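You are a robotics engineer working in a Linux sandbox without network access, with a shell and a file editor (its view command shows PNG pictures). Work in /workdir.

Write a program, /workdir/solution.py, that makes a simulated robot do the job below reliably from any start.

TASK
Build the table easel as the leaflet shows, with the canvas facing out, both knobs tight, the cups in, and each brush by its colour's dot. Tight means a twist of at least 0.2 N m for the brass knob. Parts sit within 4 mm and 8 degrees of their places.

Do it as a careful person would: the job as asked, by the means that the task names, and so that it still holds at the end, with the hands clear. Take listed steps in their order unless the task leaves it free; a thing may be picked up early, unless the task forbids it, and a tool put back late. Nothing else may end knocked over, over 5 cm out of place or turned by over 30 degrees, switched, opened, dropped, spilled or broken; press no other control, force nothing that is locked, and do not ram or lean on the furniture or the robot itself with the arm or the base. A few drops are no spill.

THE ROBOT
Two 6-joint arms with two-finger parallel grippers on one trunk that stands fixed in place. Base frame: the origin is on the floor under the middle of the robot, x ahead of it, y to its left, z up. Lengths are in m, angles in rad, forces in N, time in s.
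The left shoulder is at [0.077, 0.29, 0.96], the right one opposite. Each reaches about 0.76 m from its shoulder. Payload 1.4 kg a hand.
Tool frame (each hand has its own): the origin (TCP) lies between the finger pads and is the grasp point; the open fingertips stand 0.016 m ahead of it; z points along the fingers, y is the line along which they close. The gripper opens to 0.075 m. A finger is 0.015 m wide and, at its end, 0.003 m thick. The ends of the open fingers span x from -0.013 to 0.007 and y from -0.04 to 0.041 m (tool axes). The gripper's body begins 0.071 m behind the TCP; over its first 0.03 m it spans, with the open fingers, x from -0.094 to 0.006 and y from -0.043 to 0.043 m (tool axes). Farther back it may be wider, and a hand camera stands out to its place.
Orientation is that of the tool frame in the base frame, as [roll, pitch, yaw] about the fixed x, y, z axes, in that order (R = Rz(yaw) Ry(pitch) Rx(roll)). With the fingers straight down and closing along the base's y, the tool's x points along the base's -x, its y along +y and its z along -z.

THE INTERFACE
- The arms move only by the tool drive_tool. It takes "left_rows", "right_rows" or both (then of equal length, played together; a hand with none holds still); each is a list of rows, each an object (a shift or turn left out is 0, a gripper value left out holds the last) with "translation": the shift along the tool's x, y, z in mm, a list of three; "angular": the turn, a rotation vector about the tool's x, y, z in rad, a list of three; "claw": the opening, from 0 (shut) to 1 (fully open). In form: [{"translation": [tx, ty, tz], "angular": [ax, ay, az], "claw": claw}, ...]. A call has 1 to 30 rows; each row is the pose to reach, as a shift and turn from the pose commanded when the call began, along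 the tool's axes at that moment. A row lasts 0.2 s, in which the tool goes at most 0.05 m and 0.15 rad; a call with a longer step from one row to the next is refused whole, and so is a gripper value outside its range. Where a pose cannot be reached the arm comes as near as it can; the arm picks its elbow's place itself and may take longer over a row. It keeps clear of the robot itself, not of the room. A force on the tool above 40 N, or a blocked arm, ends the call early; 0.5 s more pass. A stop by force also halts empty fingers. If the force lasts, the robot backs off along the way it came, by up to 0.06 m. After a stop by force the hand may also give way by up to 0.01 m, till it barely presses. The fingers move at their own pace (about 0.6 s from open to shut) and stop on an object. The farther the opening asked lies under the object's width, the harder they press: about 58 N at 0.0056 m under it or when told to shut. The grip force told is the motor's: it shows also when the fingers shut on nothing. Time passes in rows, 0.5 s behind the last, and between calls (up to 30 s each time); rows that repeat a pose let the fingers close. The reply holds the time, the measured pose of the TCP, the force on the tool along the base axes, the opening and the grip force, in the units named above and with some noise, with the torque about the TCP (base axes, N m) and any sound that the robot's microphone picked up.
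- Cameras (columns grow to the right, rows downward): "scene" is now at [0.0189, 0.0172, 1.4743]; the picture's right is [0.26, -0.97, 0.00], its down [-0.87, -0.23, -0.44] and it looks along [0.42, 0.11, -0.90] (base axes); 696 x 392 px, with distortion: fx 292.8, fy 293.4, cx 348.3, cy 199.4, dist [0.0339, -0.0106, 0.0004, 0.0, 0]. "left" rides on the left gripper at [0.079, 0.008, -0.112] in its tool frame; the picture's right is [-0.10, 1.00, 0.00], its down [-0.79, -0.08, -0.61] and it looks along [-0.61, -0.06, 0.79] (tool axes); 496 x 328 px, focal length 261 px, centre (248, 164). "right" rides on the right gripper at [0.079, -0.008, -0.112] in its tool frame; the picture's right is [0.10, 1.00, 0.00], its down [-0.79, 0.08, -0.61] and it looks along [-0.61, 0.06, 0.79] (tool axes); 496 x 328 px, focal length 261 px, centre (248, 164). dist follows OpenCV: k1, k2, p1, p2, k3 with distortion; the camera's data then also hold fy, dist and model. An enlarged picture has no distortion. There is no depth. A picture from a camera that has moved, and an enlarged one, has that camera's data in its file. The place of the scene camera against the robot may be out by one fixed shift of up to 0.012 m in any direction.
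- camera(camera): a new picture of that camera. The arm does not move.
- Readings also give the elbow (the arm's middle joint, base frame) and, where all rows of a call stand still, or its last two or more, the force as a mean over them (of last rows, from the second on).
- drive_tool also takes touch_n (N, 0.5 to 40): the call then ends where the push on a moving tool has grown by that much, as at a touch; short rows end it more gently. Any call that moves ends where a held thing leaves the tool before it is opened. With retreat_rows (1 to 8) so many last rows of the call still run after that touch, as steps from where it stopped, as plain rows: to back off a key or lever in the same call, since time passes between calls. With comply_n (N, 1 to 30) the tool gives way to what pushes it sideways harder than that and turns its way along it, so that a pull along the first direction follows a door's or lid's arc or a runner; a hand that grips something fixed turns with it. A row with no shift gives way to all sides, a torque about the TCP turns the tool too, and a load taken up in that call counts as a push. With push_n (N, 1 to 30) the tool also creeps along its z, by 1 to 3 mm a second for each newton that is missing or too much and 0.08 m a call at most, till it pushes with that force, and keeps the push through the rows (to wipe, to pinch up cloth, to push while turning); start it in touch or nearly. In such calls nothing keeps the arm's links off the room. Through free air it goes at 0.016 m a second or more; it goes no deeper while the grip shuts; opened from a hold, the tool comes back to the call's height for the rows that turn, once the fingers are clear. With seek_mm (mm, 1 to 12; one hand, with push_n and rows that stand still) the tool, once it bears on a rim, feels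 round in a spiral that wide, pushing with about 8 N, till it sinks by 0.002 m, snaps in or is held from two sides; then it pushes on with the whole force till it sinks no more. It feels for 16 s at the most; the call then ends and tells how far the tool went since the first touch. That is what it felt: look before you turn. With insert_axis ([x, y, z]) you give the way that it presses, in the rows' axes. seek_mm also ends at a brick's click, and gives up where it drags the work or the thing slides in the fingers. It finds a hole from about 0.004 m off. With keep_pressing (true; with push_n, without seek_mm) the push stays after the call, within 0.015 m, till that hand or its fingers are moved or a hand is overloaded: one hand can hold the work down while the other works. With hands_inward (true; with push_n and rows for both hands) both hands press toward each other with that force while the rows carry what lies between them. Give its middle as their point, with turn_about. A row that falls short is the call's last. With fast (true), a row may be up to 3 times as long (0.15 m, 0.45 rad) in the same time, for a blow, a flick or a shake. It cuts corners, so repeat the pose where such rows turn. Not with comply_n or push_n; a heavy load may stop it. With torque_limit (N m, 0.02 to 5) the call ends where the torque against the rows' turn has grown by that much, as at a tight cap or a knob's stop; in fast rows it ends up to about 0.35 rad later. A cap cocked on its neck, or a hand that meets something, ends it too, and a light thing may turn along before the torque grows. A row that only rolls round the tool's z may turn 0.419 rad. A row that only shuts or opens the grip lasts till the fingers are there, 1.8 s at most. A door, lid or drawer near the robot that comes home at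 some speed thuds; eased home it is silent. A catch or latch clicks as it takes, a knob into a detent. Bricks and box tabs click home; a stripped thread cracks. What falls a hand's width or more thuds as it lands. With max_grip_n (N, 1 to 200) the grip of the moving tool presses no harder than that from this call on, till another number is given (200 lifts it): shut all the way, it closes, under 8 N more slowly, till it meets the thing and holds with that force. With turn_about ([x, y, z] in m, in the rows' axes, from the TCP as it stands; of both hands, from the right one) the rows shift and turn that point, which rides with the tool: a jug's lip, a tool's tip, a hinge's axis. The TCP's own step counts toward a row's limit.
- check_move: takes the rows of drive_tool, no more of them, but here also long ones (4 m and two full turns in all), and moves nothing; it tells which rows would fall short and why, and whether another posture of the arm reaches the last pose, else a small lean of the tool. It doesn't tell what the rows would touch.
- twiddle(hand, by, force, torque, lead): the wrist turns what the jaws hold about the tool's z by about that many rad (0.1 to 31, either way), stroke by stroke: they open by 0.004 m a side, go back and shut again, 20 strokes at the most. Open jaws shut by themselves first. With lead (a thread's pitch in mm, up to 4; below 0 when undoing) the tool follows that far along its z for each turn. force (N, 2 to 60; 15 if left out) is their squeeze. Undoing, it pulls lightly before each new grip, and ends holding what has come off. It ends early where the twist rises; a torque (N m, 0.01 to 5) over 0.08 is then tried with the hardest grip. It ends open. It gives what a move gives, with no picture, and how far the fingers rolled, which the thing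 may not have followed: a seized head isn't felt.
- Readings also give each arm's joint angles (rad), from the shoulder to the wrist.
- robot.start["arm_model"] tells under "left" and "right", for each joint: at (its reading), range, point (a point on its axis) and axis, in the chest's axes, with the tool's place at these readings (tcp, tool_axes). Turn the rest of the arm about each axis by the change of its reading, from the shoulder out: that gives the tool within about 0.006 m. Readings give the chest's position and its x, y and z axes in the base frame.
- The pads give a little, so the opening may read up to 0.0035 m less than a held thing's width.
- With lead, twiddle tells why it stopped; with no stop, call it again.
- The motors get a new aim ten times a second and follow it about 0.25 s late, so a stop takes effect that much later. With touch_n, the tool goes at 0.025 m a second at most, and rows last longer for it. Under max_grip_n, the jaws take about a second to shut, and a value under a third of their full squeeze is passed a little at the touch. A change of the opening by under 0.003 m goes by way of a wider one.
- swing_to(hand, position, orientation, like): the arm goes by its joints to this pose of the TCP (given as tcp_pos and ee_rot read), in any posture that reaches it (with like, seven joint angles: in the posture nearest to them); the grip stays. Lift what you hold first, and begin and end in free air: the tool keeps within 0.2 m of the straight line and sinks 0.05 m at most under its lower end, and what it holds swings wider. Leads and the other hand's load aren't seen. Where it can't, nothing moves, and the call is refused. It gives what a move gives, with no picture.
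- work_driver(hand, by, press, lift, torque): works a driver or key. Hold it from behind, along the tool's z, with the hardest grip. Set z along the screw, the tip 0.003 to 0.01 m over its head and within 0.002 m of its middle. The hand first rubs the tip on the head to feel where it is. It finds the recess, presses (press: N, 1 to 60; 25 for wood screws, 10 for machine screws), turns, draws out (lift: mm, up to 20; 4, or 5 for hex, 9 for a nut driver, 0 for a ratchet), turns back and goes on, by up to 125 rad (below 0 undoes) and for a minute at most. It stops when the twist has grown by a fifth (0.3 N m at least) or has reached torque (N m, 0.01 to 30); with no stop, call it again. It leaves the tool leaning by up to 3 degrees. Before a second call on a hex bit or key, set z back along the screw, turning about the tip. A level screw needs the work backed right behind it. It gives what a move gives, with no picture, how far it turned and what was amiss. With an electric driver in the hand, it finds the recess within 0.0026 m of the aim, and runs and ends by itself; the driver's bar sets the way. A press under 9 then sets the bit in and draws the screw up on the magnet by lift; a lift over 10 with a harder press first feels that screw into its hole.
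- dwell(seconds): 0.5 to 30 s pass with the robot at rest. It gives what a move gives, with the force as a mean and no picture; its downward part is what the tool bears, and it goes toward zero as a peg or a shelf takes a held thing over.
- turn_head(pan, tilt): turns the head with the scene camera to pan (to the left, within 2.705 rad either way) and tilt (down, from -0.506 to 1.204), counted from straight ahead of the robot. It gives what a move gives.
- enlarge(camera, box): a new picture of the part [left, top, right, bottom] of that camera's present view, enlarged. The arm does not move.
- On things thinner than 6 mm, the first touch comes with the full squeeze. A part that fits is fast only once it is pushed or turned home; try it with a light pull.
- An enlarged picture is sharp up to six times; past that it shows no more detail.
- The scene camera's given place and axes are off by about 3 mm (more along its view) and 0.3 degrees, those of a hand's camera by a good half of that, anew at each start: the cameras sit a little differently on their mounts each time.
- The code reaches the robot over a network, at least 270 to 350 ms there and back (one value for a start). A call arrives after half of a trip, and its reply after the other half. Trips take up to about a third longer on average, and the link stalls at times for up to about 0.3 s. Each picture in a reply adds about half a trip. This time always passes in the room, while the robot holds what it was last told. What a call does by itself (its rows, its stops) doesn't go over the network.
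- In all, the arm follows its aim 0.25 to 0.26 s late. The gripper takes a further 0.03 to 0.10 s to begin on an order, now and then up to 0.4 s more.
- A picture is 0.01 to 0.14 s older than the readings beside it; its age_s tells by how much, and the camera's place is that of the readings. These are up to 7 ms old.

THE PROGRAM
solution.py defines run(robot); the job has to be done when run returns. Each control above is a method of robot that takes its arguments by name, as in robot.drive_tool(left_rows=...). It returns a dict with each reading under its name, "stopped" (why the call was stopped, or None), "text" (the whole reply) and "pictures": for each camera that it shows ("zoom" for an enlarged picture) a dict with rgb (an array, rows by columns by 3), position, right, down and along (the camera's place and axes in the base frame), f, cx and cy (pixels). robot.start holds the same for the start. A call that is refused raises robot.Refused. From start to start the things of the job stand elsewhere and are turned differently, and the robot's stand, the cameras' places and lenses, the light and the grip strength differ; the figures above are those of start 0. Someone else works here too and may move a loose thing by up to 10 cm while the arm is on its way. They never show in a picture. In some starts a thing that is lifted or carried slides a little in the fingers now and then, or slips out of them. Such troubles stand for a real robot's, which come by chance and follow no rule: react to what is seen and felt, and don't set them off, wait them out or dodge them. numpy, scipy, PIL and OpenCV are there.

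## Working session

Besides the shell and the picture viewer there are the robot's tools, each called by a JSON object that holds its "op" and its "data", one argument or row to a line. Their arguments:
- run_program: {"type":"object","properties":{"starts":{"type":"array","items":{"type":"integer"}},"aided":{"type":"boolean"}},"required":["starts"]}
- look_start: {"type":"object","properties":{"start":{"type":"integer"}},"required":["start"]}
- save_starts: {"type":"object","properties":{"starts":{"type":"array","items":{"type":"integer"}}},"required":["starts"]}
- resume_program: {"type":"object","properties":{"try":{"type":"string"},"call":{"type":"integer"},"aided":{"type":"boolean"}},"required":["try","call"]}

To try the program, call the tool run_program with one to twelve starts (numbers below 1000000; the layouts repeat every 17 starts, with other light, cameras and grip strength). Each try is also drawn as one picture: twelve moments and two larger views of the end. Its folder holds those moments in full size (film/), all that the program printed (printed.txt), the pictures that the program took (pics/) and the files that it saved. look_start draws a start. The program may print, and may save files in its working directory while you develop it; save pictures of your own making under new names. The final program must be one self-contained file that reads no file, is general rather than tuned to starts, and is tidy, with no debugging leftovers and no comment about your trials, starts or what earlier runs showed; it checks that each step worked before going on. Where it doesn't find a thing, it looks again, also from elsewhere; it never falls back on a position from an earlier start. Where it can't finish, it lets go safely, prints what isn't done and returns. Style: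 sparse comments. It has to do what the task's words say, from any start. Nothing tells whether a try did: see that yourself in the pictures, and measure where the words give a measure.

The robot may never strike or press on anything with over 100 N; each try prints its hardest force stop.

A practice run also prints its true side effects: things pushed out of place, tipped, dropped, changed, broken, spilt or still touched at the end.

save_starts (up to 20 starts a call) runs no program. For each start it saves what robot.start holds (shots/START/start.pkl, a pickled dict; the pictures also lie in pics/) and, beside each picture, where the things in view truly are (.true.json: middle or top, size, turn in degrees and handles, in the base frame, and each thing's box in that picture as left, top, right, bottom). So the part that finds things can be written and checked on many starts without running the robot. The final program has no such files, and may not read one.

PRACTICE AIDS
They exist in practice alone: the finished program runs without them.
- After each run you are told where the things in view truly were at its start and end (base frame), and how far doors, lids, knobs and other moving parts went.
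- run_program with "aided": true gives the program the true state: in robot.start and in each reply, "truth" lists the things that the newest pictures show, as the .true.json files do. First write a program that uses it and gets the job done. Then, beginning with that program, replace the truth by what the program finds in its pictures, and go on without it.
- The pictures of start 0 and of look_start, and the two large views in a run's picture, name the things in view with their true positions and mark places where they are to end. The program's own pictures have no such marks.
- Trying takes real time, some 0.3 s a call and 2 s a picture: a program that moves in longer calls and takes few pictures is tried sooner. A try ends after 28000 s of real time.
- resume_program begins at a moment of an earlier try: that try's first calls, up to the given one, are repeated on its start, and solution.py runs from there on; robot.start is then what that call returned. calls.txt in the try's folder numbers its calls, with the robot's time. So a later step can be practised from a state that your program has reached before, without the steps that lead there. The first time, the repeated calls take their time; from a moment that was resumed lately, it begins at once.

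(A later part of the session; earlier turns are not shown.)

View /workdir/tmp/m.png

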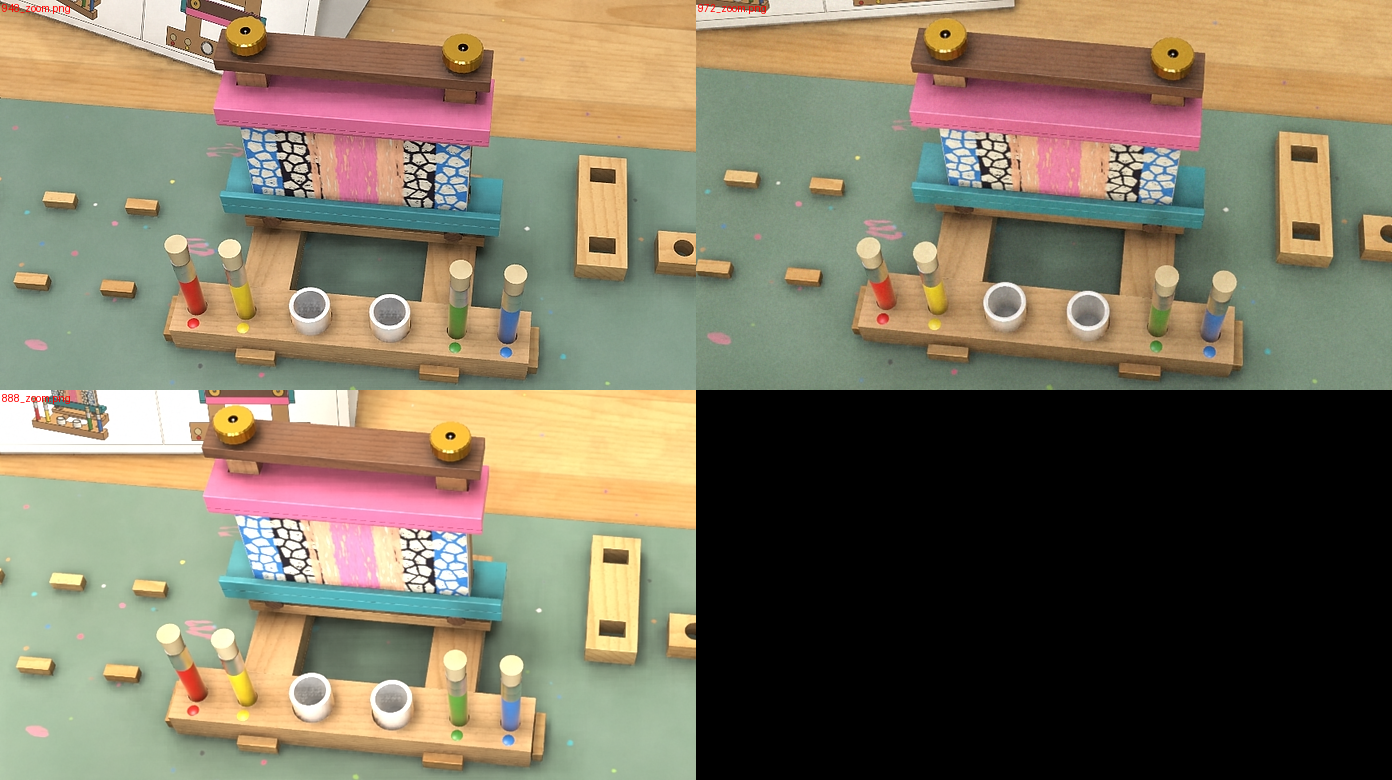

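```bash
cd /workdir; sed -n 60,215p src/j_*.py; grep -n "THREAD" src/*.py | head
```

```text
    def seek(self, things, hints=(), needed=False):
        """Looks for parts from above; for a needed one also with the hands' cameras, all round the board."""
        for arm in self.arms:
            self.park(arm)
        views = self.overviews()
        if any([self.find(thing, views, hints, self.second_look) for thing in things]) or not needed:
            return
        for x, y in itertools.product((-0.12, 0.06), (-0.12, 0.12, -0.3, 0.3, -0.5, 0.5)):
            arm = self.arms[y < 0]
            self.park(self.other(arm))
            if self.view_from_hand(arm, apply(self.kit, [x, y, 0.03]), distances=(0.3, 0.36), dips=(45, 55, 65, 80)):
                view = arm.picture()
                self.look([view])
                if self.find(things[0], [view], hints) and self.second_look(things[0]):
                    return
                things[0].forget()
        raise Setback('it was not found')

    # Where the parts belong

    def nearest(self, kind, y):
        fitted = [t for t in self.things if t.kind == kind and t.fitted]
        return min(fitted, key=lambda t: norm(t.T[:3, 3] - apply(self.base.T, EY * y * MM)))

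    def across(self, z):
        """The frame midway between the uprights, z mm above their feet."""
        a, b = (apply(self.nearest('upright', y).T, EZ * z * MM) for y in POSTS)
        return pose((a + b) / 2, rot(EZ * (heading(a - b) - math.pi / 2)))

    def hole_seats(self, x, y, depth=WELL_DEPTH, forces=(3, 5)):
        return [Seat(lambda d: self.base.T @ at_mm(x, y, BASE_TOP - depth + d), depth, forces, 2.5)]

    def brush_seats(self, colour):
        return self.hole_seats(*self.brush_holes[colour])

    def peg_seats(self, y):
        def short(d):
            T = self.nearest('upright', y).T
            T = T @ spin(EZ, 180 * (T[:3, 0] @ self.kit[:3, 0] < 0))
            return T @ at_mm(-7 - d, 0, PEG_HOLE) @ spin(EY, 90)
        seat = Seat(short, 28, (3, 5), 2.5)
        return [seat, seat.stretch(seat.start, 14, 2.4)]

    def bar_seats(self, z):
        """Over the thin studs a bar may lean toward the robot, which lets the arm reach farther."""
        def leaning(most):
            def short(d):
                lean = np.interp(z + d, (175, 195, 212), (0, min(most, 5), most)) * np.clip(d / 15, 0, 1)
                return self.across(z + d + 6) @ spin(EY, -lean) @ at_mm(z=-6)
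            return Seat(short, STUD_TIP - z, (1, 2, 4), 1.0, most / 15, 183 - z)
        return [leaning(most) for most in (0, 8, 15)]

    def canvas_seats(self):
        def leaning(most):
            def short(d):
                lean = np.interp(d, (0, 12), (most / 3, most))
                return self.across(LEDGE_AT + 11.8 + d) @ at_mm(-14.8, 0.4) @ spin(EY, -lean)
            return Seat(short, 11.8, (1,), 0.5, most / 10, -9)
        return [leaning(most) for most in (3, 7, 11)]

    def knob_seats(self, y, start=RAIL_TOP + THREAD):
        return [Seat(lambda d: self.nearest('upright', y).T @ at_mm(z=start + d), STUD_TIP - start, (1,), 1.0)]

    # The steps

    def steps(self):
        """The leaflet's steps, each a name and an action that tells whether the step is done."""
        def fit(name, kind, seats, *where):
            return name, lambda: self.fit(kind, seats(*where))

        def tighten(y):
            self.keep_up()
            knob = self.nearest('knob', y)
            twist = self.tighten(knob, self.nearest('upright', y))
            print('The %s knob holds against %.2f N m.' % ('left' if y > 0 else 'right', twist))
            knob.seats = self.knob_seats(y, RAIL_TOP)
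            return True

        sides = list(zip(('left ', 'right '), POSTS, CUP_HOLES))
        return [
            ('board within reach', self.bring_near),
            *[fit(side + 'upright', 'upright', self.hole_seats, 0, y, MORTISE_DEPTH, (3, 6, 9)) for side, y, _ in sides],
            fit('brace', 'brace', self.bar_seats, MORTISE_DEPTH),
            *[fit(side + 'peg', 'peg', self.peg_seats, y) for side, y, _ in sides],
            fit('ledge', 'ledge', self.bar_seats, LEDGE_AT),
            fit('canvas', 'canvas', self.canvas_seats),
            fit('clamp', 'clamp', self.bar_seats, LEDGE_AT + 111.6),
            fit('top rail', 'rail', self.bar_seats, SHOULDER),
            *[step for side, y, _ in sides for step in (
                fit(side + 'knob', 'knob', self.knob_seats, y), (side + 'knob tight', lambda y=y: tighten(y)))],
            *[fit(side + 'cup', 'cup', self.hole_seats, *hole) for side, _, hole in sides],
            *[fit(colour + ' brush', colour, self.brush_seats, colour) for colour in BRUSH_COLOURS],
            ('last look', self.inspect)]

    def bring_near(self):
        """Draws a far board a little nearer, once no part lies in its way."""
        distance = np.mean([(inv(arm.mount) @ self.kit)[0, 3] for arm in self.arms])
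        note('distance', distance / MM)  #dev
        if distance < 0.548:
            return True
        self.keep_up()
        missing = [t for t in self.things if t.place is None]
        if missing:
            self.seek(missing)
        outlines = {t: apply(inv(self.kit) @ t.T, t.shape.points)[:, :2] for t in self.known()}
        off_mat = [t for t, X in outlines.items() if MAT.outside(X, 2).max() > 8 * MM]
        for thing in off_mat:
            if MAT.outside(outlines[thing] + [0.06, 0], 2).min() < 5 * MM:
                spots = [seat for seat, in self.stages(thing) if abs(seat.short(0)[2, 2] - thing.T[2, 2]) < 0.5]
                spots.sort(key=lambda seat: seat.cost + 3 * norm(seat.short(0)[:3, 3] - thing.middle))
                self.move(self.plan([thing], spots[:12]))
                return False
        try:
            self.draw_board(min(42, (distance - 0.52) / MM))
        finally:
            self.keep_up()
            for thing in off_mat:
                thing.forget()
            self.seek(off_mat)
        return True

    def fit(self, kind, seats):
        """Makes one move with a part of that kind. True once one is home."""
        def loose():
            return [t for t in self.known() if t.kind == kind and not t.fitted]

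        gone = self.keep_up()
        if gone and loose():
            self.seek(gone)
        missing = [t for t in self.things if t.kind == kind and t.place is None]
        if missing:
            self.seek(missing, [seats[0].short(d) for d in np.arange(0, seats[0].depth, 4)], not loose())
        if not any(seats[0].has(thing) for thing in loose()):
            begun = [t for t in loose() if seats[0].engages(t)]
            rest = [seat.stretch(seat.left(t), 0) for t in begun for seat in seats]
            plan = self.plan(begun or loose(), rest or seats)
            note('PLAN', plan.arm.name, plan.cost, plan.grasp.G[:3, 3] / MM, 'z', (plan.seat.short(0) @ plan.twin @ plan.grasp.G)[:3, 2] * 10, 'jaws', plan.approach[0] / MM, 'seat', plan.seat.cost, plan.seat.stop if plan.seat.forces else 'STAGE')  #dev
            self.mishaps.append(plan)
            self.move(plan)
            self.mishaps.pop()
        for thing in loose():
            if seats[0].has(thing):
                thing.fitted, thing.seats, self.mishaps = True, seats, []
                home = seats[0].short(0) @ seats[0].twin(thing)
                if norm(gap(thing.T, home)[:3]) > 4.5 * MM:
                    note('HOMED', kind, gap(thing.T, home) / MM)  #dev
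                    thing.put(home, spread(2, 0.02))
                elif kind == 'upright':
                    thing.put(pose(home[:3, 3], thing.T[:3, :3]), spread(3, 0.012))
                return True
        return False

    def looks_right(self, thing, view):
        seat = thing.seats[0]
        thing.blur(spread(0.7, 0.01))
src/d_models.py:13:PEG_HOLE, SHOULDER, RAIL_TOP, THREAD, STUD_TIP = 53, 205, 214.8, 5.8, 228
src/i_hand.py:279:            for stroke in range(int(360 * (THREAD + 6) / np.ptp(sweep)) + 6):
src/j_job.py:121:    def knob_seats(self, y, start=RAIL_TOP + THREAD):
```

```bash
cd /workdir; grep -n "knob" src/[a-h]_*.py | head -30; ls runs | tr '\n' ' '; ls runs/033_start312/pics/*.png | xargs -n1 basename | sort -n | tr '\n' ' ' | cut -c1-9000
```

```text
src/d_models.py:18:ROUND = ('cup', 'knob', 'peg', *BRUSH_COLOURS)
src/d_models.py:21:WEIGHTS = {'upright': 0.4, 'brace': 0.4, 'ledge': 0.7, 'clamp': 0.6, 'rail': 0.3, 'canvas': 0.6, 'knob': 0.4, 'cup': 0.3}
src/d_models.py:87:def knob_shape():
src/d_models.py:112:    'base': base_shape(), 'upright': upright_shape(), 'peg': peg_shape(), 'cup': cup_shape(), 'knob': knob_shape(),
src/g_world.py:7:         'cup', 'cup', 'knob', 'knob', 'peg', 'peg')
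src/g_world.py:11:    'cup': ([0], [90, 180]), 'knob': ([0], [90, 180]), **{colour: ([0], [90]) for colour in BRUSH_COLOURS}}
src/h_plan.py:49:    if kind == 'knob':
002_start0 003_start0 004_start0 005_start0 006_start0 007_start1 007_start13 007_start2 007_start4 007_start5 007_start6 007_start7 007_start9 008_start0 008_start30 009_start2 009_start5 010_start1 010_start3 011_start13 011_start2 012_start1 013_start1 014_start0 014_start9 015_start0 016_start0 017_start1 017_start2 017_start5 017_start9 018_start1 019_start1 019_start9 020_start18 020_start19 020_start22 020_start23 021_start18 021_start19 021_start22 021_start23 022_start20 022_start24 022_start30 022_start39 023_start21 023_start25 023_start27 023_start33 024_start28 024_start29 024_start42 024_start44 029_start12 029_start14 029_start15 029_start8 030_start300 030_start301 030_start302 030_start303 031_start304 031_start305 031_start306 031_start308 032_start307 032_start309 032_start310 032_start311 033_start312 033_start313 033_start314 033_start315 000_left.png 000_right.png 000_scene.png 006_scene.png 007_zoom.png 008_zoom.png 009_zoom.png 010_zoom.png 011_zoom.png 012_zoom.png 014_zoom.png 015_zoom.png 016_zoom.png 017_zoom.png 019_zoom.png 020_zoom.png 021_zoom.png 022_zoom.png 024_zoom.png 025_zoom.png 026_zoom.png 027_zoom.png 028_zoom.png 029_zoom.png 031_zoom.png 034_left.png 038_left.png 046_right.png 049_right.png 054_zoom.png 058_left.png 060_left.png 065_left.png 069_left.png 070_zoom.png 074_right.png 075_zoom.png 078_left.png 079_zoom.png 080_zoom.png 095_left.png 096_zoom.png 097_zoom.png 101_left.png 102_zoom.png 103_zoom.png 112_left.png 118_left.png 121_left.png 122_zoom.png 127_right.png 128_zoom.png 130_left.png 131_zoom.png 132_zoom.png 144_left.png 145_zoom.png 146_zoom.png 149_left.png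 150_zoom.png 151_zoom.png 161_left.png 170_zoom.png 174_zoom.png 175_zoom.png 176_zoom.png 177_zoom.png 181_right.png 182_zoom.png 183_zoom.png 188_zoom.png 189_zoom.png 192_left.png 193_zoom.png 194_zoom.png 199_zoom.png 202_left.png 203_zoom.png 204_zoom.png 212_left.png 217_zoom.png 218_zoom.png 222_zoom.png 223_zoom.png 225_zoom.png 226_zoom.png 229_right.png 230_zoom.png 231_zoom.png 240_right.png 241_zoom.png 243_right.png 244_zoom.png 246_right.png 247_zoom.png 253_zoom.png 259_zoom.png 260_zoom.png 261_zoom.png 262_zoom.png 267_right.png 268_zoom.png 269_zoom.png 278_right.png 279_zoom.png 281_right.png 282_zoom.png 284_right.png 285_zoom.png 286_zoom.png 290_right.png 291_zoom.png 293_right.png 294_zoom.png 296_right.png 297_zoom.png 302_zoom.png 307_zoom.png 308_zoom.png 309_zoom.png 310_zoom.png 315_right.png 316_zoom.png 317_zoom.png 326_right.png 327_zoom.png 328_zoom.png 332_right.png 343_zoom.png 344_zoom.png 351_zoom.png 352_zoom.png 353_zoom.png 354_zoom.png 355_zoom.png 356_zoom.png 359_left.png 360_zoom.png 361_zoom.png 368_left.png 373_left.png 377_left.png 378_zoom.png 383_left.png 384_zoom.png 385_zoom.png 389_left.png 393_left.png 397_left.png 398_zoom.png 401_left.png 402_zoom.png 415_left.png 416_zoom.png 419_left.png 420_zoom.png 421_zoom.png 426_left.png 430_left.png 433_left.png 434_zoom.png 439_left.png 440_zoom.png 441_zoom.png 445_left.png 451_left.png 455_left.png 456_zoom.png 458_left.png 459_zoom.png 463_left.png 464_zoom.png 467_left.png 468_zoom.png 469_zoom.png 473_left.png 481_left.png 482_zoom.png 486_left.png 487_zoom.png 488_zoom.png 492_left.png 496_left.png 499_left.png 500_zoom.png 505_left.png 506_zoom.png 507_zoom.png 512_left.png 516_left.png 519_left.png 520_zoom.png 522_left.png 523_zoom.png 528_left.png 529_zoom.png 532_left.png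 533_zoom.png 534_zoom.png 539_left.png 549_left.png 550_zoom.png 553_left.png 554_zoom.png 555_zoom.png 559_left.png 563_left.png 566_left.png 567_zoom.png 570_left.png 571_zoom.png 584_left.png 585_zoom.png 588_left.png 589_zoom.png 590_zoom.png 599_right.png 604_right.png 607_right.png 608_zoom.png 611_right.png 612_zoom.png 617_right.png 618_zoom.png 621_right.png 622_zoom.png 623_zoom.png 631_left.png 635_left.png 639_left.png 640_zoom.png 642_left.png 643_zoom.png 654_left.png 655_zoom.png 658_left.png 659_zoom.png 660_zoom.png 663_left.png 667_left.png 670_left.png 671_zoom.png 673_left.png 674_zoom.png 683_left.png 684_zoom.png 687_left.png 688_zoom.png 689_zoom.png 692_left.png 694_left.png 699_left.png 702_left.png 703_zoom.png 706_left.png 707_zoom.png 712_left.png 713_zoom.png 715_left.png 716_zoom.png 723_left.png 724_zoom.png 727_left.png 728_zoom.png 729_zoom.png 733_zoom.png 734_zoom.png 735_zoom.png 736_zoom.png 739_right.png 740_zoom.png 741_zoom.png 747_right.png 749_right.png 753_right.png 756_right.png 757_zoom.png 763_right.png 764_zoom.png 765_zoom.png 768_right.png 769_zoom.png 770_zoom.png 774_zoom.png 775_zoom.png 776_zoom.png 780_left.png 785_left.png 788_left.png 789_zoom.png 792_left.png 793_zoom.png 798_left.png 799_zoom.png 802_left.png 803_zoom.png 809_left.png 810_zoom.png 812_left.png 813_zoom.png 815_left.png 816_zoom.png 821_left.png 822_zoom.png 824_left.png 825_zoom.png 830_left.png 831_zoom.png 833_left.png 834_zoom.png 837_left.png 838_zoom.png 843_left.png 844_zoom.png 847_left.png 848_zoom.png 849_zoom.png 852_left.png 869_left.png 882_left.png 896_left.png 909_left.png 923_left.png 932_left.png 938_left.png 941_zoom.png 945_zoom.png 946_zoom.png 947_zoom.png 948_zoom.png 952_right.png 953_zoom.png 954_zoom.png 955_zoom.png 962_left.png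 963_zoom.png 969_right.png 976_left.png 977_zoom.png 978_zoom.png 984_right.png 990_left.png 991_zoom.png 992_zoom.png 999_right.png 1006_left.png 1007_zoom.png 1008_zoom.png 1014_right.png 1015_zoom.png 1016_zoom.png 1022_left.png 1023_zoom.png 1024_zoom.png 1027_left.png 1028_zoom.png 1029_zoom.png 1036_right.png 1037_zoom.png 1038_zoom.png 1044_left.png 1045_zoom.png 1049_zoom.png 1050_zoom.png 1051_zoom.png 1055_right.png 1056_zoom.png 1057_zoom.png 1064_left.png 1065_zoom.png 1069_left.png 1070_zoom.png 1071_zoom.png 1077_right.png 1078_zoom.png 1084_left.png 1085_zoom.png 1091_right.png 1097_left.png 1098_zoom.png 1106_right.png 1113_left.png 1114_zoom.png 1120_right.png 1121_zoom.png 1122_zoom.png 1128_left.png 1129_zoom.png 1130_zoom.png 1133_left.png 1134_zoom.png 1135_zoom.png 1141_right.png 1142_zoom.png 1143_zoom.png 1149_left.png 1150_zoom.png 1154_zoom.png 1155_zoom.png 1156_zoom.png 1157_zoom.png 1161_right.png 1162_zoom.png 1163_zoom.png 1164_zoom.png 1171_left.png 1178_right.png 1184_left.png 1185_zoom.png 1191_right.png 1197_left.png 1198_zoom.png 1205_right.png 1206_zoom.png 1213_left.png 1214_zoom.png 1215_zoom.png 1216_zoom.png 1222_right.png 1223_zoom.png 1229_left.png 1230_zoom.png 1231_zoom.png 1232_zoom.png 1238_right.png 1239_zoom.png 1240_zoom.png 1241_zoom.png 1248_left.png 1249_zoom.png 1253_zoom.png 1254_zoom.png 1255_zoom.png 1259_right.png 1260_zoom.png 1261_zoom.png 1262_zoom.png 1269_left.png 1270_zoom.png 1271_zoom.png 1275_left.png 1276_zoom.png 1277_zoom.png 1283_right.png 1284_zoom.png 1290_left.png 1291_zoom.png 1292_zoom.png 1293_zoom.png 1299_right.png 1305_left.png 1306_zoom.png 1313_right.png 1314_zoom.png 1321_left.png 1322_zoom.png 1329_right.png 1330_zoom.png 1331_zoom.png 1332_zoom.png 1333_zoom.png 1339_left.png 1340_zoom.png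 1341_zoom.png 1347_right.png 1348_zoom.png 1354_left.png 1355_zoom.png 1359_zoom.png 1360_zoom.png 1361_zoom.png 1365_right.png 1366_zoom.png 1367_zoom.png 1374_left.png 1375_zoom.png 1376_zoom.png 1382_right.png 1383_zoom.png 1384_zoom.png 1390_left.png 1396_right.png 1397_zoom.png 1403_left.png 1411_right.png 1418_left.png 1419_zoom.png 1420_zoom.png 1426_right.png 1432_left.png 1433_zoom.png 1434_zoom.png 1440_right.png 1441_zoom.png 1444_right.png 1445_zoom.png 1446_zoom.png 1452_left.png 1453_zoom.png 1457_zoom.png 1458_zoom.png 1459_zoom.png 1463_right.png 1464_zoom.png 1471_left.png 1472_zoom.png 1473_zoom.png 1479_right.png 1480_zoom.png 1486_left.png 1493_right.png 1499_left.png 1506_right.png 1507_zoom.png 1514_left.png 1520_right.png 1521_zoom.png 1527_left.png 1528_zoom.png 1531_left.png 1532_zoom.png 1533_zoom.png 1539_right.png 1540_zoom.png 1543_right.png 1544_zoom.png 1545_zoom.png 1551_left.png 
```

{"op": "run_program", "data": {
  "starts": [316,318,322,325]
}}

```text
start 316: the program ran to its end; ended at 1582 s after 751 calls; force stops 0; side effects: none; picture: runs/034_start316/film.png
truly, at the start (base frame, m): easel upright middle [0.49, -0.14, 0.863], turned -90.0 degrees; ledge peg middle [0.294, -0.17, 0.756], turned -90.0 degrees; easel upright middle [0.42, -0.14, 0.863], turned -90.0 degrees; ledge peg middle [0.294, -0.23, 0.756], turned -90.0 degrees; bottom brace middle [0.39, 0.24, 0.765], turned 0.0 degrees; canvas ledge middle [0.39, 0.304, 0.771], turned 0.0 degrees; canvas clamp middle [0.39, 0.387, 0.761], turned -180.0 degrees; top rail middle [0.39, 0.44, 0.764], turned 0.0 degrees; painted canvas middle [0.5, -0.275, 0.799], turned -90.0 degrees; dipping cup middle [0.276, -0.127, 0.769], turned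 174.0 degrees; dipping cup middle [0.369, -0.151, 0.769], turned -156.0 degrees; red stencil brush middle [0.425, -0.295, 0.802], turned -90.0 degrees; yellow stencil brush middle [0.425, -0.205, 0.802], turned -90.0 degrees; green stencil brush middle [0.425, -0.34, 0.802], turned -90.0 degrees; blue stencil brush middle [0.425, -0.25, 0.802], turned -90.0 degrees; brass knob middle [0.29, -0.286, 0.756], turned 125.0 degrees
truly, at the end (base frame, m): easel upright middle [0.418, -0.021, 0.868], turned -90.0 degrees; easel upright middle [0.42, 0.119, 0.868], turned -90.0 degrees; bottom brace middle [0.42, 0.049, 0.783], turned -90.0 degrees; canvas ledge middle [0.413, 0.05, 0.825], turned -90.0 degrees; canvas clamp middle [0.412, 0.05, 0.929], turned -91.0 degrees; top rail middle [0.418, 0.05, 0.964], turned -91.0 degrees; painted canvas middle [0.403, 0.051, 0.876], turned -90.0 degrees; dipping cup middle [0.276, -0.127, 0.769], turned 174.0 degrees; dipping cup middle [0.369, -0.151, 0.769], turned -156.0 degrees; red stencil brush middle [0.425, -0.295, 0.802], turned -90.0 degrees; yellow stencil brush middle [0.425, -0.205, 0.802], turned -90.0 degrees; green stencil brush middle [0.425, -0.34, 0.802], turned -90.0 degrees; blue stencil brush middle [0.425, -0.25, 0.802], turned -90.0 degrees; brass knob middle [0.419, 0.119, 0.976], turned 101.0 degrees; brass knob middle [0.232, -0.325, 0.751], turned 79.0 degrees
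The left knob holds against 0.27 N m.
right knob: no grasp serves
right knob: no grasp serves
right knob: no grasp serves
right knob: no grasp serves
right knob: no grasp serves
right knob: no grasp serves
right knob: no grasp serves
right knob: no grasp serves
right knob: no grasp serves
right knob: no grasp serves
right knob: no grasp serves
right knob: no grasp serves
Not done: right knob, right knob tight, left cup, right cup, red brush, yellow brush, green brush, blue brush, last look

start 318: the program ran to its end; ended at 1969 s after 876 calls; force stops 0; side effects: none; picture: runs/034_start318/film.png
truly, at the start (base frame, m): easel upright middle [0.49, -0.19, 0.863], turned -90.0 degrees; ledge peg middle [0.294, -0.22, 0.756], turned -90.0 degrees; easel upright middle [0.42, -0.19, 0.863], turned -90.0 degrees; ledge peg middle [0.294, -0.28, 0.756], turned -90.0 degrees; bottom brace middle [0.39, 0.19, 0.765], turned 0.0 degrees; canvas ledge middle [0.39, 0.254, 0.771], turned 0.0 degrees; canvas clamp middle [0.39, 0.337, 0.761], turned -180.0 degrees; top rail middle [0.39, 0.39, 0.764], turned 0.0 degrees; painted canvas middle [0.5, -0.325, 0.799], turned -90.0 degrees; dipping cup middle [0.364, -0.225, 0.769], turned -148.0 degrees; dipping cup middle [0.35, -0.277, 0.769], turned -90.0 degrees; red stencil brush middle [0.425, -0.345, 0.802], turned -90.0 degrees; yellow stencil brush middle [0.425, -0.255, 0.802], turned -90.0 degrees; green stencil brush middle [0.425, -0.39, 0.802], turned -90.0 degrees; blue stencil brush middle [0.425, -0.3, 0.802], turned -90.0 degrees; brass knob middle [0.271, -0.337, 0.756], turned -50.0 degrees
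truly, at the end (base frame, m): easel upright middle [0.419, -0.07, 0.868], turned -91.0 degrees; ledge peg middle [0.415, -0.07, 0.807], turned -87.0 degrees; easel upright middle [0.42, 0.069, 0.868], turned -90.0 degrees; ledge peg middle [0.417, 0.069, 0.807], turned -85.0 degrees; bottom brace middle [0.42, -0.001, 0.783], turned -90.0 degrees; canvas ledge middle [0.413, 0.0, 0.825], turned -90.0 degrees; canvas clamp middle [0.413, 0.0, 0.929], turned -90.0 degrees; top rail middle [0.419, 0.0, 0.964], turned -90.0 degrees; painted canvas middle [0.405, -0.002, 0.876], turned -90.0 degrees; dipping cup middle [0.327, 0.029, 0.777], turned -88.0 degrees; dipping cup middle [0.327, -0.031, 0.777], turned -45.0 degrees; red stencil brush middle [0.328, 0.117, 0.81], turned -30.0 degrees; yellow stencil brush middle [0.327, 0.079, 0.81], turned 30.0 degrees; green stencil brush middle [0.327, -0.08, 0.81], turned -45.0 degrees; blue stencil brush middle [0.327, -0.118, 0.81], turned -30.0 degrees; brass knob middle [0.42, 0.069, 0.976], turned -47.0 degrees
The left knob holds against 0.35 N m.
The right knob holds against 0.63 N m.
All steps are done.

start 322: the program ran to its end; ended at 2005 s after 891 calls; force stops 0; side effects: none; picture: runs/034_start322/film.png
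truly, at the start (base frame, m): easel upright middle [0.49, -0.19, 0.863], turned -90.0 degrees; ledge peg middle [0.294, -0.22, 0.756], turned -90.0 degrees; easel upright middle [0.42, -0.19, 0.863], turned -90.0 degrees; ledge peg middle [0.294, -0.28, 0.756], turned -90.0 degrees; bottom brace middle [0.39, 0.19, 0.765], turned 0.0 degrees; canvas ledge middle [0.39, 0.254, 0.771], turned 0.0 degrees; top rail middle [0.39, 0.39, 0.764], turned 0.0 degrees; painted canvas middle [0.5, -0.325, 0.799], turned -90.0 degrees; dipping cup middle [0.369, -0.222, 0.769], turned 100.0 degrees; dipping cup middle [0.366, -0.289, 0.769], turned 42.0 degrees; red stencil brush middle [0.425, -0.345, 0.802], turned -90.0 degrees; yellow stencil brush middle [0.425, -0.255, 0.802], turned -90.0 degrees; green stencil brush middle [0.425, -0.39, 0.802], turned -90.0 degrees; blue stencil brush middle [0.425, -0.3, 0.802], turned -90.0 degrees; brass knob middle [0.244, -0.357, 0.756], turned -20.0 degrees; brass knob middle [0.431, -0.464, 0.747], turned 165.0 degrees
truly, at the end (base frame, m): easel upright middle [0.419, -0.071, 0.868], turned -91.0 degrees; ledge peg middle [0.415, -0.071, 0.807], turned -86.0 degrees; easel upright middle [0.42, 0.069, 0.868], turned -90.0 degrees; ledge peg middle [0.417, 0.069, 0.807], turned -85.0 degrees; bottom brace middle [0.42, -0.001, 0.783], turned -90.0 degrees; canvas ledge middle [0.413, -0.001, 0.825], turned -90.0 degrees; canvas clamp middle [0.413, -0.001, 0.929], turned -90.0 degrees; top rail middle [0.419, -0.001, 0.964], turned -90.0 degrees; painted canvas middle [0.405, -0.002, 0.876], turned -90.0 degrees; dipping cup middle [0.327, -0.03, 0.777], turned 131.0 degrees; dipping cup middle [0.327, 0.029, 0.777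], turned 71.0 degrees; red stencil brush middle [0.328, 0.117, 0.81], turned -30.0 degrees; yellow stencil brush middle [0.327, 0.079, 0.81], turned 31.0 degrees; green stencil brush middle [0.327, -0.08, 0.81], turned -44.0 degrees; blue stencil brush middle [0.327, -0.118, 0.81], turned -31.0 degrees; brass knob middle [0.42, 0.069, 0.976], turned -10.0 degrees
The left knob holds against 0.64 N m.
The right knob holds against 0.77 N m.
All steps are done.

start 325: the program ran to its end; ended at 2094 s after 992 calls; force stops 0; side effects: none; picture: runs/034_start325/film.png
truly, at the start (base frame, m): easel upright middle [0.64, -0.19, 0.863], turned -90.0 degrees; ledge peg middle [0.444, -0.22, 0.756], turned -90.0 degrees; easel upright middle [0.57, -0.19, 0.863], turned -90.0 degrees; ledge peg middle [0.444, -0.28, 0.756], turned -90.0 degrees; bottom brace middle [0.54, 0.19, 0.765], turned 0.0 degrees; canvas ledge middle [0.54, 0.254, 0.771], turned 0.0 degrees; canvas clamp middle [0.54, 0.337, 0.761], turned -180.0 degrees; top rail middle [0.54, 0.39, 0.764], turned 0.0 degrees; painted canvas middle [0.65, -0.325, 0.799], turned -90.0 degrees; dipping cup middle [0.401, -0.171, 0.769], turned 61.0 degrees; dipping cup middle [0.5, -0.277, 0.769], turned -90.0 degrees; red stencil brush middle [0.575, -0.345, 0.802], turned -90.0 degrees; yellow stencil brush middle [0.575, -0.255, 0.802], turned -90.0 degrees; green stencil brush middle [0.575, -0.39, 0.802], turned -90.0 degrees; blue stencil brush middle [0.575, -0.3, 0.802], turned -90.0 degrees; brass knob middle [0.378, -0.361, 0.749], turned 124.0 degrees
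truly, at the end (base frame, m): easel upright middle [0.536, -0.072, 0.868], turned -90.0 degrees; ledge peg middle [0.532, 0.068, 0.807], turned -87.0 degrees; easel upright middle [0.535, 0.067, 0.868], turned -90.0 degrees; ledge peg middle [0.532, -0.072, 0.807], turned -86.0 degrees; bottom brace middle [0.536, -0.003, 0.783], turned -90.0 degrees; canvas ledge middle [0.529, -0.002, 0.825], turned -90.0 degrees; canvas clamp middle [0.529, -0.002, 0.929], turned -90.0 degrees; top rail middle [0.536, -0.002, 0.964], turned -90.0 degrees; painted canvas middle [0.52, -0.003, 0.876], turned -90.0 degrees; dipping cup middle [0.442, 0.027, 0.777], turned 62.0 degrees; dipping cup middle [0.442, -0.033, 0.777], turned -71.0 degrees; red stencil brush middle [0.442, 0.115, 0.81], turned -44.0 degrees; yellow stencil brush middle [0.443, 0.077, 0.81], turned 31.0 degrees; green stencil brush middle [0.443, -0.083, 0.81], turned -45.0 degrees; blue stencil brush middle [0.443, -0.121, 0.81], turned -29.0 degrees; brass knob middle [0.535, 0.067, 0.976], turned 110.0 degrees
The left knob holds against 0.65 N m.
The right knob holds against 0.45 N m.
All steps are done.
```

```bash
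cd /workdir; sed -n 1,59p src/h_plan.py; sed -n 102,300p src/h_plan.py; sed -n 215,300p src/j_job.py; python mont.py tmp/m.png 2 1 $(ls runs/034_start316/pics/*.png | sort -t/ -k4 -n | tail -6)
```

```text
from g_world import *  #dev


# ---------------------------------------------------------------- grasps and paths

class Grasp:
    """The tool's pose on a part. Point lies between the pads; their tips end dip below it and at most deep past it (mm)."""

    def __init__(self, point, yaw, tilt, width, cost=0.0, dip=99, frame=np.eye(4), deep=14):
        R = tool_axes(yaw * DEG, tilt * DEG)
        beyond = np.clip((dip - 5.7 * abs(R[2, 0])) / max(-R[2, 2], 0.01), 3, deep)
        self.G = at_mm(*point) @ frame @ pose(R=R) @ at_mm(z=beyond - 16)
        self.width, self.cost = width * MM, cost


def bar_grasps(kind):
    """Across the bar; leaning to the front, where that keeps the hand's camera clear of the uprights."""
    (front, _, bottom), (back, _, top) = SHAPES[kind].low / MM, SHAPES[kind].high / MM
    top = min(top, 11.8)
    leans = {'brace': (0, 8, 12, 16, 20, 24), 'ledge': (0, 8, 12, 16, 20), 'clamp': (0, 9), 'rail': (0, 10, 18)}[kind]
    spots = (-30, -15, 0, 10, 20, 30, 40) + (87,) * (kind == 'brace')
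    for lean, yaw, tilt, y, shallow in itertools.product(leans, (90, -90), range(-60, 61, 5), spots, (0, 3.3)):
        frame = spin(EY, -lean)
        width = frame[:3, 0] @ [back - front, 0, top - bottom]
        point = np.array([back, y, top]) - frame[:3, 0] * width / 2 + frame[:3, 2] * (shallow - 5 * (lean == 0))
        cost = (lean / 20) ** 2 + min(y / 60, 1) ** 2 + (tilt / 80) ** 2 + shallow / (2.5 if lean else 6)
        yield Grasp(point, yaw, tilt, width, cost, 6.5, frame)


def grasps(kind):
    product = itertools.product
    if kind in BARS:
        return list(bar_grasps(kind))
    if kind == 'base':
        return [Grasp((-30, y, 19), 0, tilt, 38, ((tilt - 65) / 20) ** 2, 12) for y, tilt in product(POSTS, range(30, 66, 5))]
    if kind == 'upright':
        return [Grasp((0, 0, z), yaw, tilt, 14 if yaw else 20, deep=deep,
                      cost=min(abs(tilt - 50) / 60, 1) ** 2 + z / 400 + (deep < 14))
                for z, yaw, tilt, deep in product((180, 165, 150, 130, 110), (0, 90), range(-130, 131, 10), (14, 4.5))]
    if kind == 'canvas':
        return [Grasp((0, y, 89), yaw, tilt, 12.9, (y / 60) ** 2)
                for y, yaw, tilt in product(range(-40, 41, 10), (90, -90), range(-60, 61, 5))]
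    if kind == 'peg':
        return [Grasp((0, 0, z), 0, tilt, 14, ((tilt - 40) / 60) ** 2 + ((z + 10) / 6) ** 2, 5, spin(EY, -90))
                for z, tilt in product((-10, -12, -14, -16), range(-20, 61, 5))]
    if kind == 'cup':
        return [Grasp((0, 0, z), 0, tilt, 30, (tilt / 120) ** 2 + abs(z - 32) / 30, dip, deep=9)
                for (z, dip), tilt in product(((32, 8), (20, 12), (10, 8)), range(-140, 141, 5))]
    if kind == 'knob':
        return [Grasp((0, 0, 9.5), 0, tilt, 25.8, ((tilt - 50) / 30) ** 2, 7) for tilt in range(-40, 66, 5)]
    return [Grasp((0, 0, z), 0, tilt, 14, min(abs(tilt - 30) / 60, 1) ** 2 + z / 60 + (deep < 14), deep=deep)
            for z, tilt, deep in product((52, 60, 76), range(-130, 131, 10), (14, 4.5))]


def twins(kind):
    """The turns that leave a part looking the same."""
    count = {'peg': 8, 'upright': 2, 'brace': 2, 'rail': 2}.get(kind, 24 if kind in ROUND else 1)
    return np.array([spin(EZ, 360 * k / count) for k in range(count)])


def as_found(thing):
    """The canvas may also be taken at a slant: the closing fingers then tip it forward in its rack."""
    T, leans = thing.T, (0, 5, 9, 13, 17, 21) if thing.kind == 'canvas' and thing.T[2, 2] > 0.9 else (0,)
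    return [lying(turned_about(T, apply(T, EZ * 0.089), -T[:3, 1] * lean * DEG), (lean / 15) ** 2) for lean in leans]


class Transfer:
    """Finds the cheapest chain of grasps that takes a part from the first of some stations to the second,
    if need be by way of the others. A station is a list of seats. Clearances are worked out only when they matter."""

    def __init__(self, planner, thing, stations):
        self.planner, self.thing = planner, thing
        self.obstacles = planner.obstacles(planner.arms[0], thing)
        self.holds = list(itertools.product(planner.arms, grasps(thing.kind)))
        self.prices = np.array([g.cost for _, g in self.holds])
        self.tools = np.array([g.G for _, g in self.holds])
        for failed in planner.mishaps:
            alike = (self.tools[:, :3, :3] * failed.grasp.G[:3, :3]).sum((1, 2)) > 2.95
            self.prices += np.array([arm is failed.arm for arm, _ in self.holds]) * (0.2 + 0.4 * alike)
        self.tips = np.array([apply(g.G, np.vstack([f.points + EY * k * g.width / 2 for k, f in FINGERS.items()]))
                              for _, g in self.holds])
        self.variants, self.costs, self.rated = [], [], {}
        self.least = np.zeros((0, len(self.holds)))
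        self.extend(stations)

    def extend(self, stations):
        turns = twins(self.thing.kind)
        for seats in stations:
            ways = np.concatenate([seat.way() @ turns[:, None] for seat in seats])
            floor = min(apply(ways[0, -1], self.thing.shape.points)[:, 2].min(), self.planner.kit[2, 3])
            above = (self.tips @ ways[:, -1, 2, :3].T).min(1) + ways[:, -1, 2, 3] > floor - MM - self.planner.leeway
            costs = np.full(above.shape, np.inf)
            for arm in self.planner.arms:
                h, j = np.nonzero(above & np.array([[a is arm] for a, _ in self.holds]))
                far = norm(ways[0, -1, :3, 3] - arm.chain.shoulder)
                costs[h, j] = self.planner.strain(arm, ways[j] @ self.tools[h, None]) + far
            self.variants.append(list(itertools.product(seats, turns)))
            self.costs.append(costs + [seat.cost for seat, _ in self.variants[-1]])
        self.least = np.array([costs.min(1) for costs in self.costs])

    def rate(self, station, hold):
        """Adds the cost of clearance to a hold's best variant at a station. False if that was done before."""
        j = self.costs[station][hold].argmin()
        if (station, hold, j) in self.rated:
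            return False
        (arm, grasp), (seat, turn) = self.holds[hold], self.variants[station][j]
        if clearance([(PALM, grasp.G), (CAMERAS[arm.side], grasp.G)], [(self.thing.shape, np.eye(4))], 0.01) < 4 * MM:
            rating = (np.inf,)
        elif seat.forces:
            rating = (self.planner.crowding(arm, seat.way()[::-1] @ turn @ grasp.G, grasp.width + 5 * MM, self.obstacles),)
        else:
            rating = self.planner.way_out(arm, seat.short(0) @ turn @ grasp.G, grasp.width, self.obstacles)
        self.rated[station, hold, j] = rating
        self.costs[station][hold, j] += rating[0] - 0.1
        self.least[station, hold] = self.costs[station][hold].min()
        return True

    def leg(self, a, b):
        while True:
            totals = self.least[a] + self.least[b] + self.prices
            hold = totals.argmin()
            if totals[hold] == np.inf:
                return None
            if not (self.rate(b, hold) or self.rate(a, hold)):
                break
        i, j = (self.costs[station][hold].argmin() for station in (a, b))
        (arm, grasp), (start, turn), (seat, twin) = self.holds[hold], self.variants[a][i], self.variants[b][j]
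        return SimpleNamespace(cost=totals[hold], thing=self.thing, arm=arm, grasp=grasp, approach=self.rated[a, hold, i][1:],
                               turn=inv(self.thing.T) @ start.short(0) @ turn, seat=seat, twin=twin)

    def detour(self, limit):
        """The first leg of the cheapest chain with the fewest stops, none of whose legs costs over the limit."""
        best = (2 * limit, None)
        for tries in range(60 * (len(self.least) > 2)):
            onward = [(self.least + self.least[1] + self.prices).min(1)]
            while len(onward) < (5 if onward[-1][0] == np.inf else 2):
                by_hold = (self.least[2:] + onward[-1][2:, None]).min(0)
                onward.append((self.least + by_hold + self.prices).min(1))
            if onward[-1][0] + 0.1 * tries >= best[0]:
                break
            chain = [0]
            for rest in onward[-2::-1]:
                chain.append(2 + ((self.least[2:] + self.least[chain[-1]] + self.prices).min(1) + rest[2:]).argmin())
            legs = [self.leg(a, b) for a, b in zip(chain, chain[1:] + [1])]
            if all(leg and leg.cost < limit for leg in legs):
                best = min(best, (sum(leg.cost for leg in legs), legs[0]), key=lambda option: option[0])
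                note('  detour', tries, chain, np.array([leg.cost for leg in legs]), len(self.rated))  #dev
        return best[1]


class Planner(World):
    MARGIN, leeway = 0.022, 0.0

    def obstacles(self, arm, but=None):
        other = self.other(arm)
        return ([(s, self.kit) for s in [TABLE, LEAFLET, MAT] + PROPS + RACKS] + [(TRUNK, arm.mount)]
                + [(t.shape, t.T) for t in self.known() if t.arm is not arm and t is not but]
                + other.body(other.q, other.width)[:6 * (but is None)])

    def room(self, arm, q, width, obstacles, enough, load=()):
        """The clearance of fingers and load, or that of the rest of the arm less a margin."""
        body = arm.body(q, width)
        near = clearance(body[4:] + [(s, body[2][1] @ T) for s, T in load], obstacles, enough)
        if body[2][1][0, 3] - arm.mount[0, 3] < 0.4:  # the robot guards its trunk by the readings
            near = clearance(arm.body(q - arm.q + arm.angles, width), [(TRUNK, arm.mount)], near + 4 * MM) - 4 * MM
        return clearance(body[:4], obstacles, near + 4 * MM) - 4 * MM

    def escape(self, arm, q, room):
        """The shortest straight way out of a tight place, as joint angles."""
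        H, here, best = arm.tool(q), room(q), [q]
        ways = [-H[:3, 2], EZ, -self.kit[:3, 0]]
        ways += [unit(a + b) for a, b in itertools.combinations(ways, 2)] + [EY, -EY]
        paths, most = [[q] for _ in ways], here + 3 * MM
        for distance in np.arange(0.01, 0.3 * (here < 0.012), 0.01):
            for k in [k for k, path in enumerate(paths) if path]:
                q = arm.joints(shifted(H, ways[k] * distance))
                free = room(q)
                paths[k] = paths[k] + [q] if arm.slack(q) > 0.02 and free > min(here - 0.5 * MM, 0.6 * here) else None
                if paths[k] and free > most:
                    best, most = paths[k], free
            if most > self.MARGIN:
                break
        return best

    def route(self, arm, ends, room):
        """A free path in joint space, by two trees that grow toward each other."""
        rng = self.rng
        tools = [arm.tool(q) for q in ends]
        rooms = [room(q) - 2 * MM for q in ends]

        def length(step):
            return norm(step[:3]) + 0.18 * norm(step[3:])

        def advance(a, b, margin=self.MARGIN):
            done = s = 0.0
            while done < 1:
                q = a + (b - a) * s
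                need = min(margin, *(r + 0.12 * length(gap(arm.tool(q), H)) for r, H in zip(rooms, tools)))
                spare = room(q) - min(need, max(need * care, 5 * MM))
                if spare < 0:
                    break
                done, s = s, min(1.0, s + (spare + 0.012) / max(length(arm.chain.jacobian(q) @ (b - a)), 1e-6))
            return done

        def grow(tree, target):
            branch = min(tree, key=lambda path: norm(path[-1] - target))
            done = advance(branch[-1], target)
            if done > 0.1:
                tree.append(branch + [branch[-1] + (target - branch[-1]) * (done if done == 1 else 0.8 * done)])
            return done

        def cut_short(path):
            if len(path) < 3:
                return path
            last = next((k for k in range(len(path) - 1, 1, -1) if advance(path[0], path[k]) == 1), 1)
            return [path[0]] + cut_short(path[last:])

        def keep_low(path):
            for k in list(range(1, len(path) - 1)) * 16:
                a, b, c = path[k - 1:k + 2]
                H = arm.tool(b + (a + (c - a) * rng.uniform() - b) * 0.4 * rng.uniform())
                q = arm.joints(shifted(H, -EZ * 0.06 * rng.uniform() * (H[2, 3] > max(T[2, 3] for T in tools))))
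                if arm.tool(q)[2, 3] < arm.tool(b)[2, 3] and arm.slack(q) > 0.06 and all(
                        advance(q, end, 0.036) == 1 for end in (a, c)):
                    path[k] = q
            return path

        care = 1.0
        if advance(*ends) == 1:
            return list(ends)
        trees = [[[q]] for q in ends]
        for k in range(1500):
            tree, other, care = trees[k % 2], trees[1 - k % 2], min(1, 120 / (k + 1))
            q = tree[rng.integers(len(tree))][-1]
            H = shifted(arm.tool(q + (other[0][0] - q) * rng.uniform() ** 2), EZ * 0.25 * rng.uniform(0.2, 1) ** 2)
            scatter = min(0.03 * k, 1.5) * rng.uniform()
            target = arm.joints(nudged(H, rng.normal(size=6) * np.repeat([0.08, 0.4], 3) * scatter))
            if arm.slack(target) > 0.06 and grow(tree, target) > 0.1 and grow(other, tree[-1][-1]) == 1:
                note('  route', k)  #dev
                path, care = cut_short(trees[0][-1] + trees[1][-1][-2::-1]), 1.0
                return keep_low(path) if arm.held else path
        raise Setback('no free way for the %s arm' % arm.name)

    def travel(self, arm, H, jaws=None):
        """Takes the tool to a pose through free air, slowly where things are near."""
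        obstacles, load = self.obstacles(arm), [(arm.held.shape, arm.held.place)] if arm.held else []
        arm.trim = np.zeros(3)

        def room(q, width=max(jaws or 0, arm.width)):
            return self.room(arm, q, width, obstacles, 0.05, load)

        out = self.escape(arm, arm.q, lambda q: room(q, arm.width))
        arm.glide([arm.tool(q) for q in out[1:]], 0.015)
        home = self.escape(arm, arm.joints(H), room)
        path = self.route(arm, (arm.q, home[-1]), room) + home[-2::-1]
        fine = np.vstack([np.linspace(a, b, int(np.abs(b - a).max() / 0.01) + 2) for a, b in zip(path, path[1:])])
        poses = [arm.tool(q) for q in fine]
        steps = np.array([gap(B, A) for A, B in zip(poses, poses[1:])])
        thing.blur(spread(0.7, 0.01))
        if self.follow(thing, [view]) is not False and seat.has(thing, 4, 4, 8):
            return True
        thing.put(seat.short(0) @ seat.twin(thing), spread(2, 0.02))
        return self.confirm(thing, self.head) is not False and seat.has(thing, 4, 6, 8)

    def inspect(self):
        """Looks over the finished easel. A cup or brush that is no longer home is put back."""
        for arm in self.arms:
            self.park(arm)
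        self.keep_up()
        view = self.head.picture(np.vstack([apply(t.T, t.shape.points) for t in self.things if t.fitted]), 0.01)
        self.orient(view)
        for thing in self.things[1:]:
            if thing.fitted and self.looks_right(thing, view):
                continue
            note('AMISS', thing.kind)  #dev
            if thing.kind not in ('cup', *BRUSH_COLOURS):
                print('The %s does not look right.' % thing.kind)
                continue
            if thing.fitted:
                thing.fitted = False
                thing.forget()
            if not self.fit(thing.kind, thing.seats):
                return False
        return True

    def carry_out(self, name, action):
        """Repeats an action until it tells that it is done: twelve times or a quarter of an hour at most."""
        deadline = max(arm.time for arm in self.arms) + 900
        for _ in range(12):
            try:
                if action():
                    return True
            except (Setback, self.robot.Refused) as trouble:
                print('%s: %s' % (name, trouble))
                note('SETBACK', name, trouble)  #dev
            if any(arm.time > deadline for arm in self.arms):
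                break
        return False

    def withdraw(self):
        for arm in self.arms:
            self.carry_out('hands clear', lambda: self.park(arm) or True)


def run(robot):
    cv2.setNumThreads(1)
    job = Job(robot)
    steps = job.steps()
    try:
        job.survey()
        while steps and job.carry_out(*steps[0]):
            steps.pop(0)
        job.withdraw()
    except (Setback, robot.Refused) as trouble:
        print(trouble)
    print('Not done: ' + ', '.join(name for name, _ in steps) if steps else 'All steps are done.')
```

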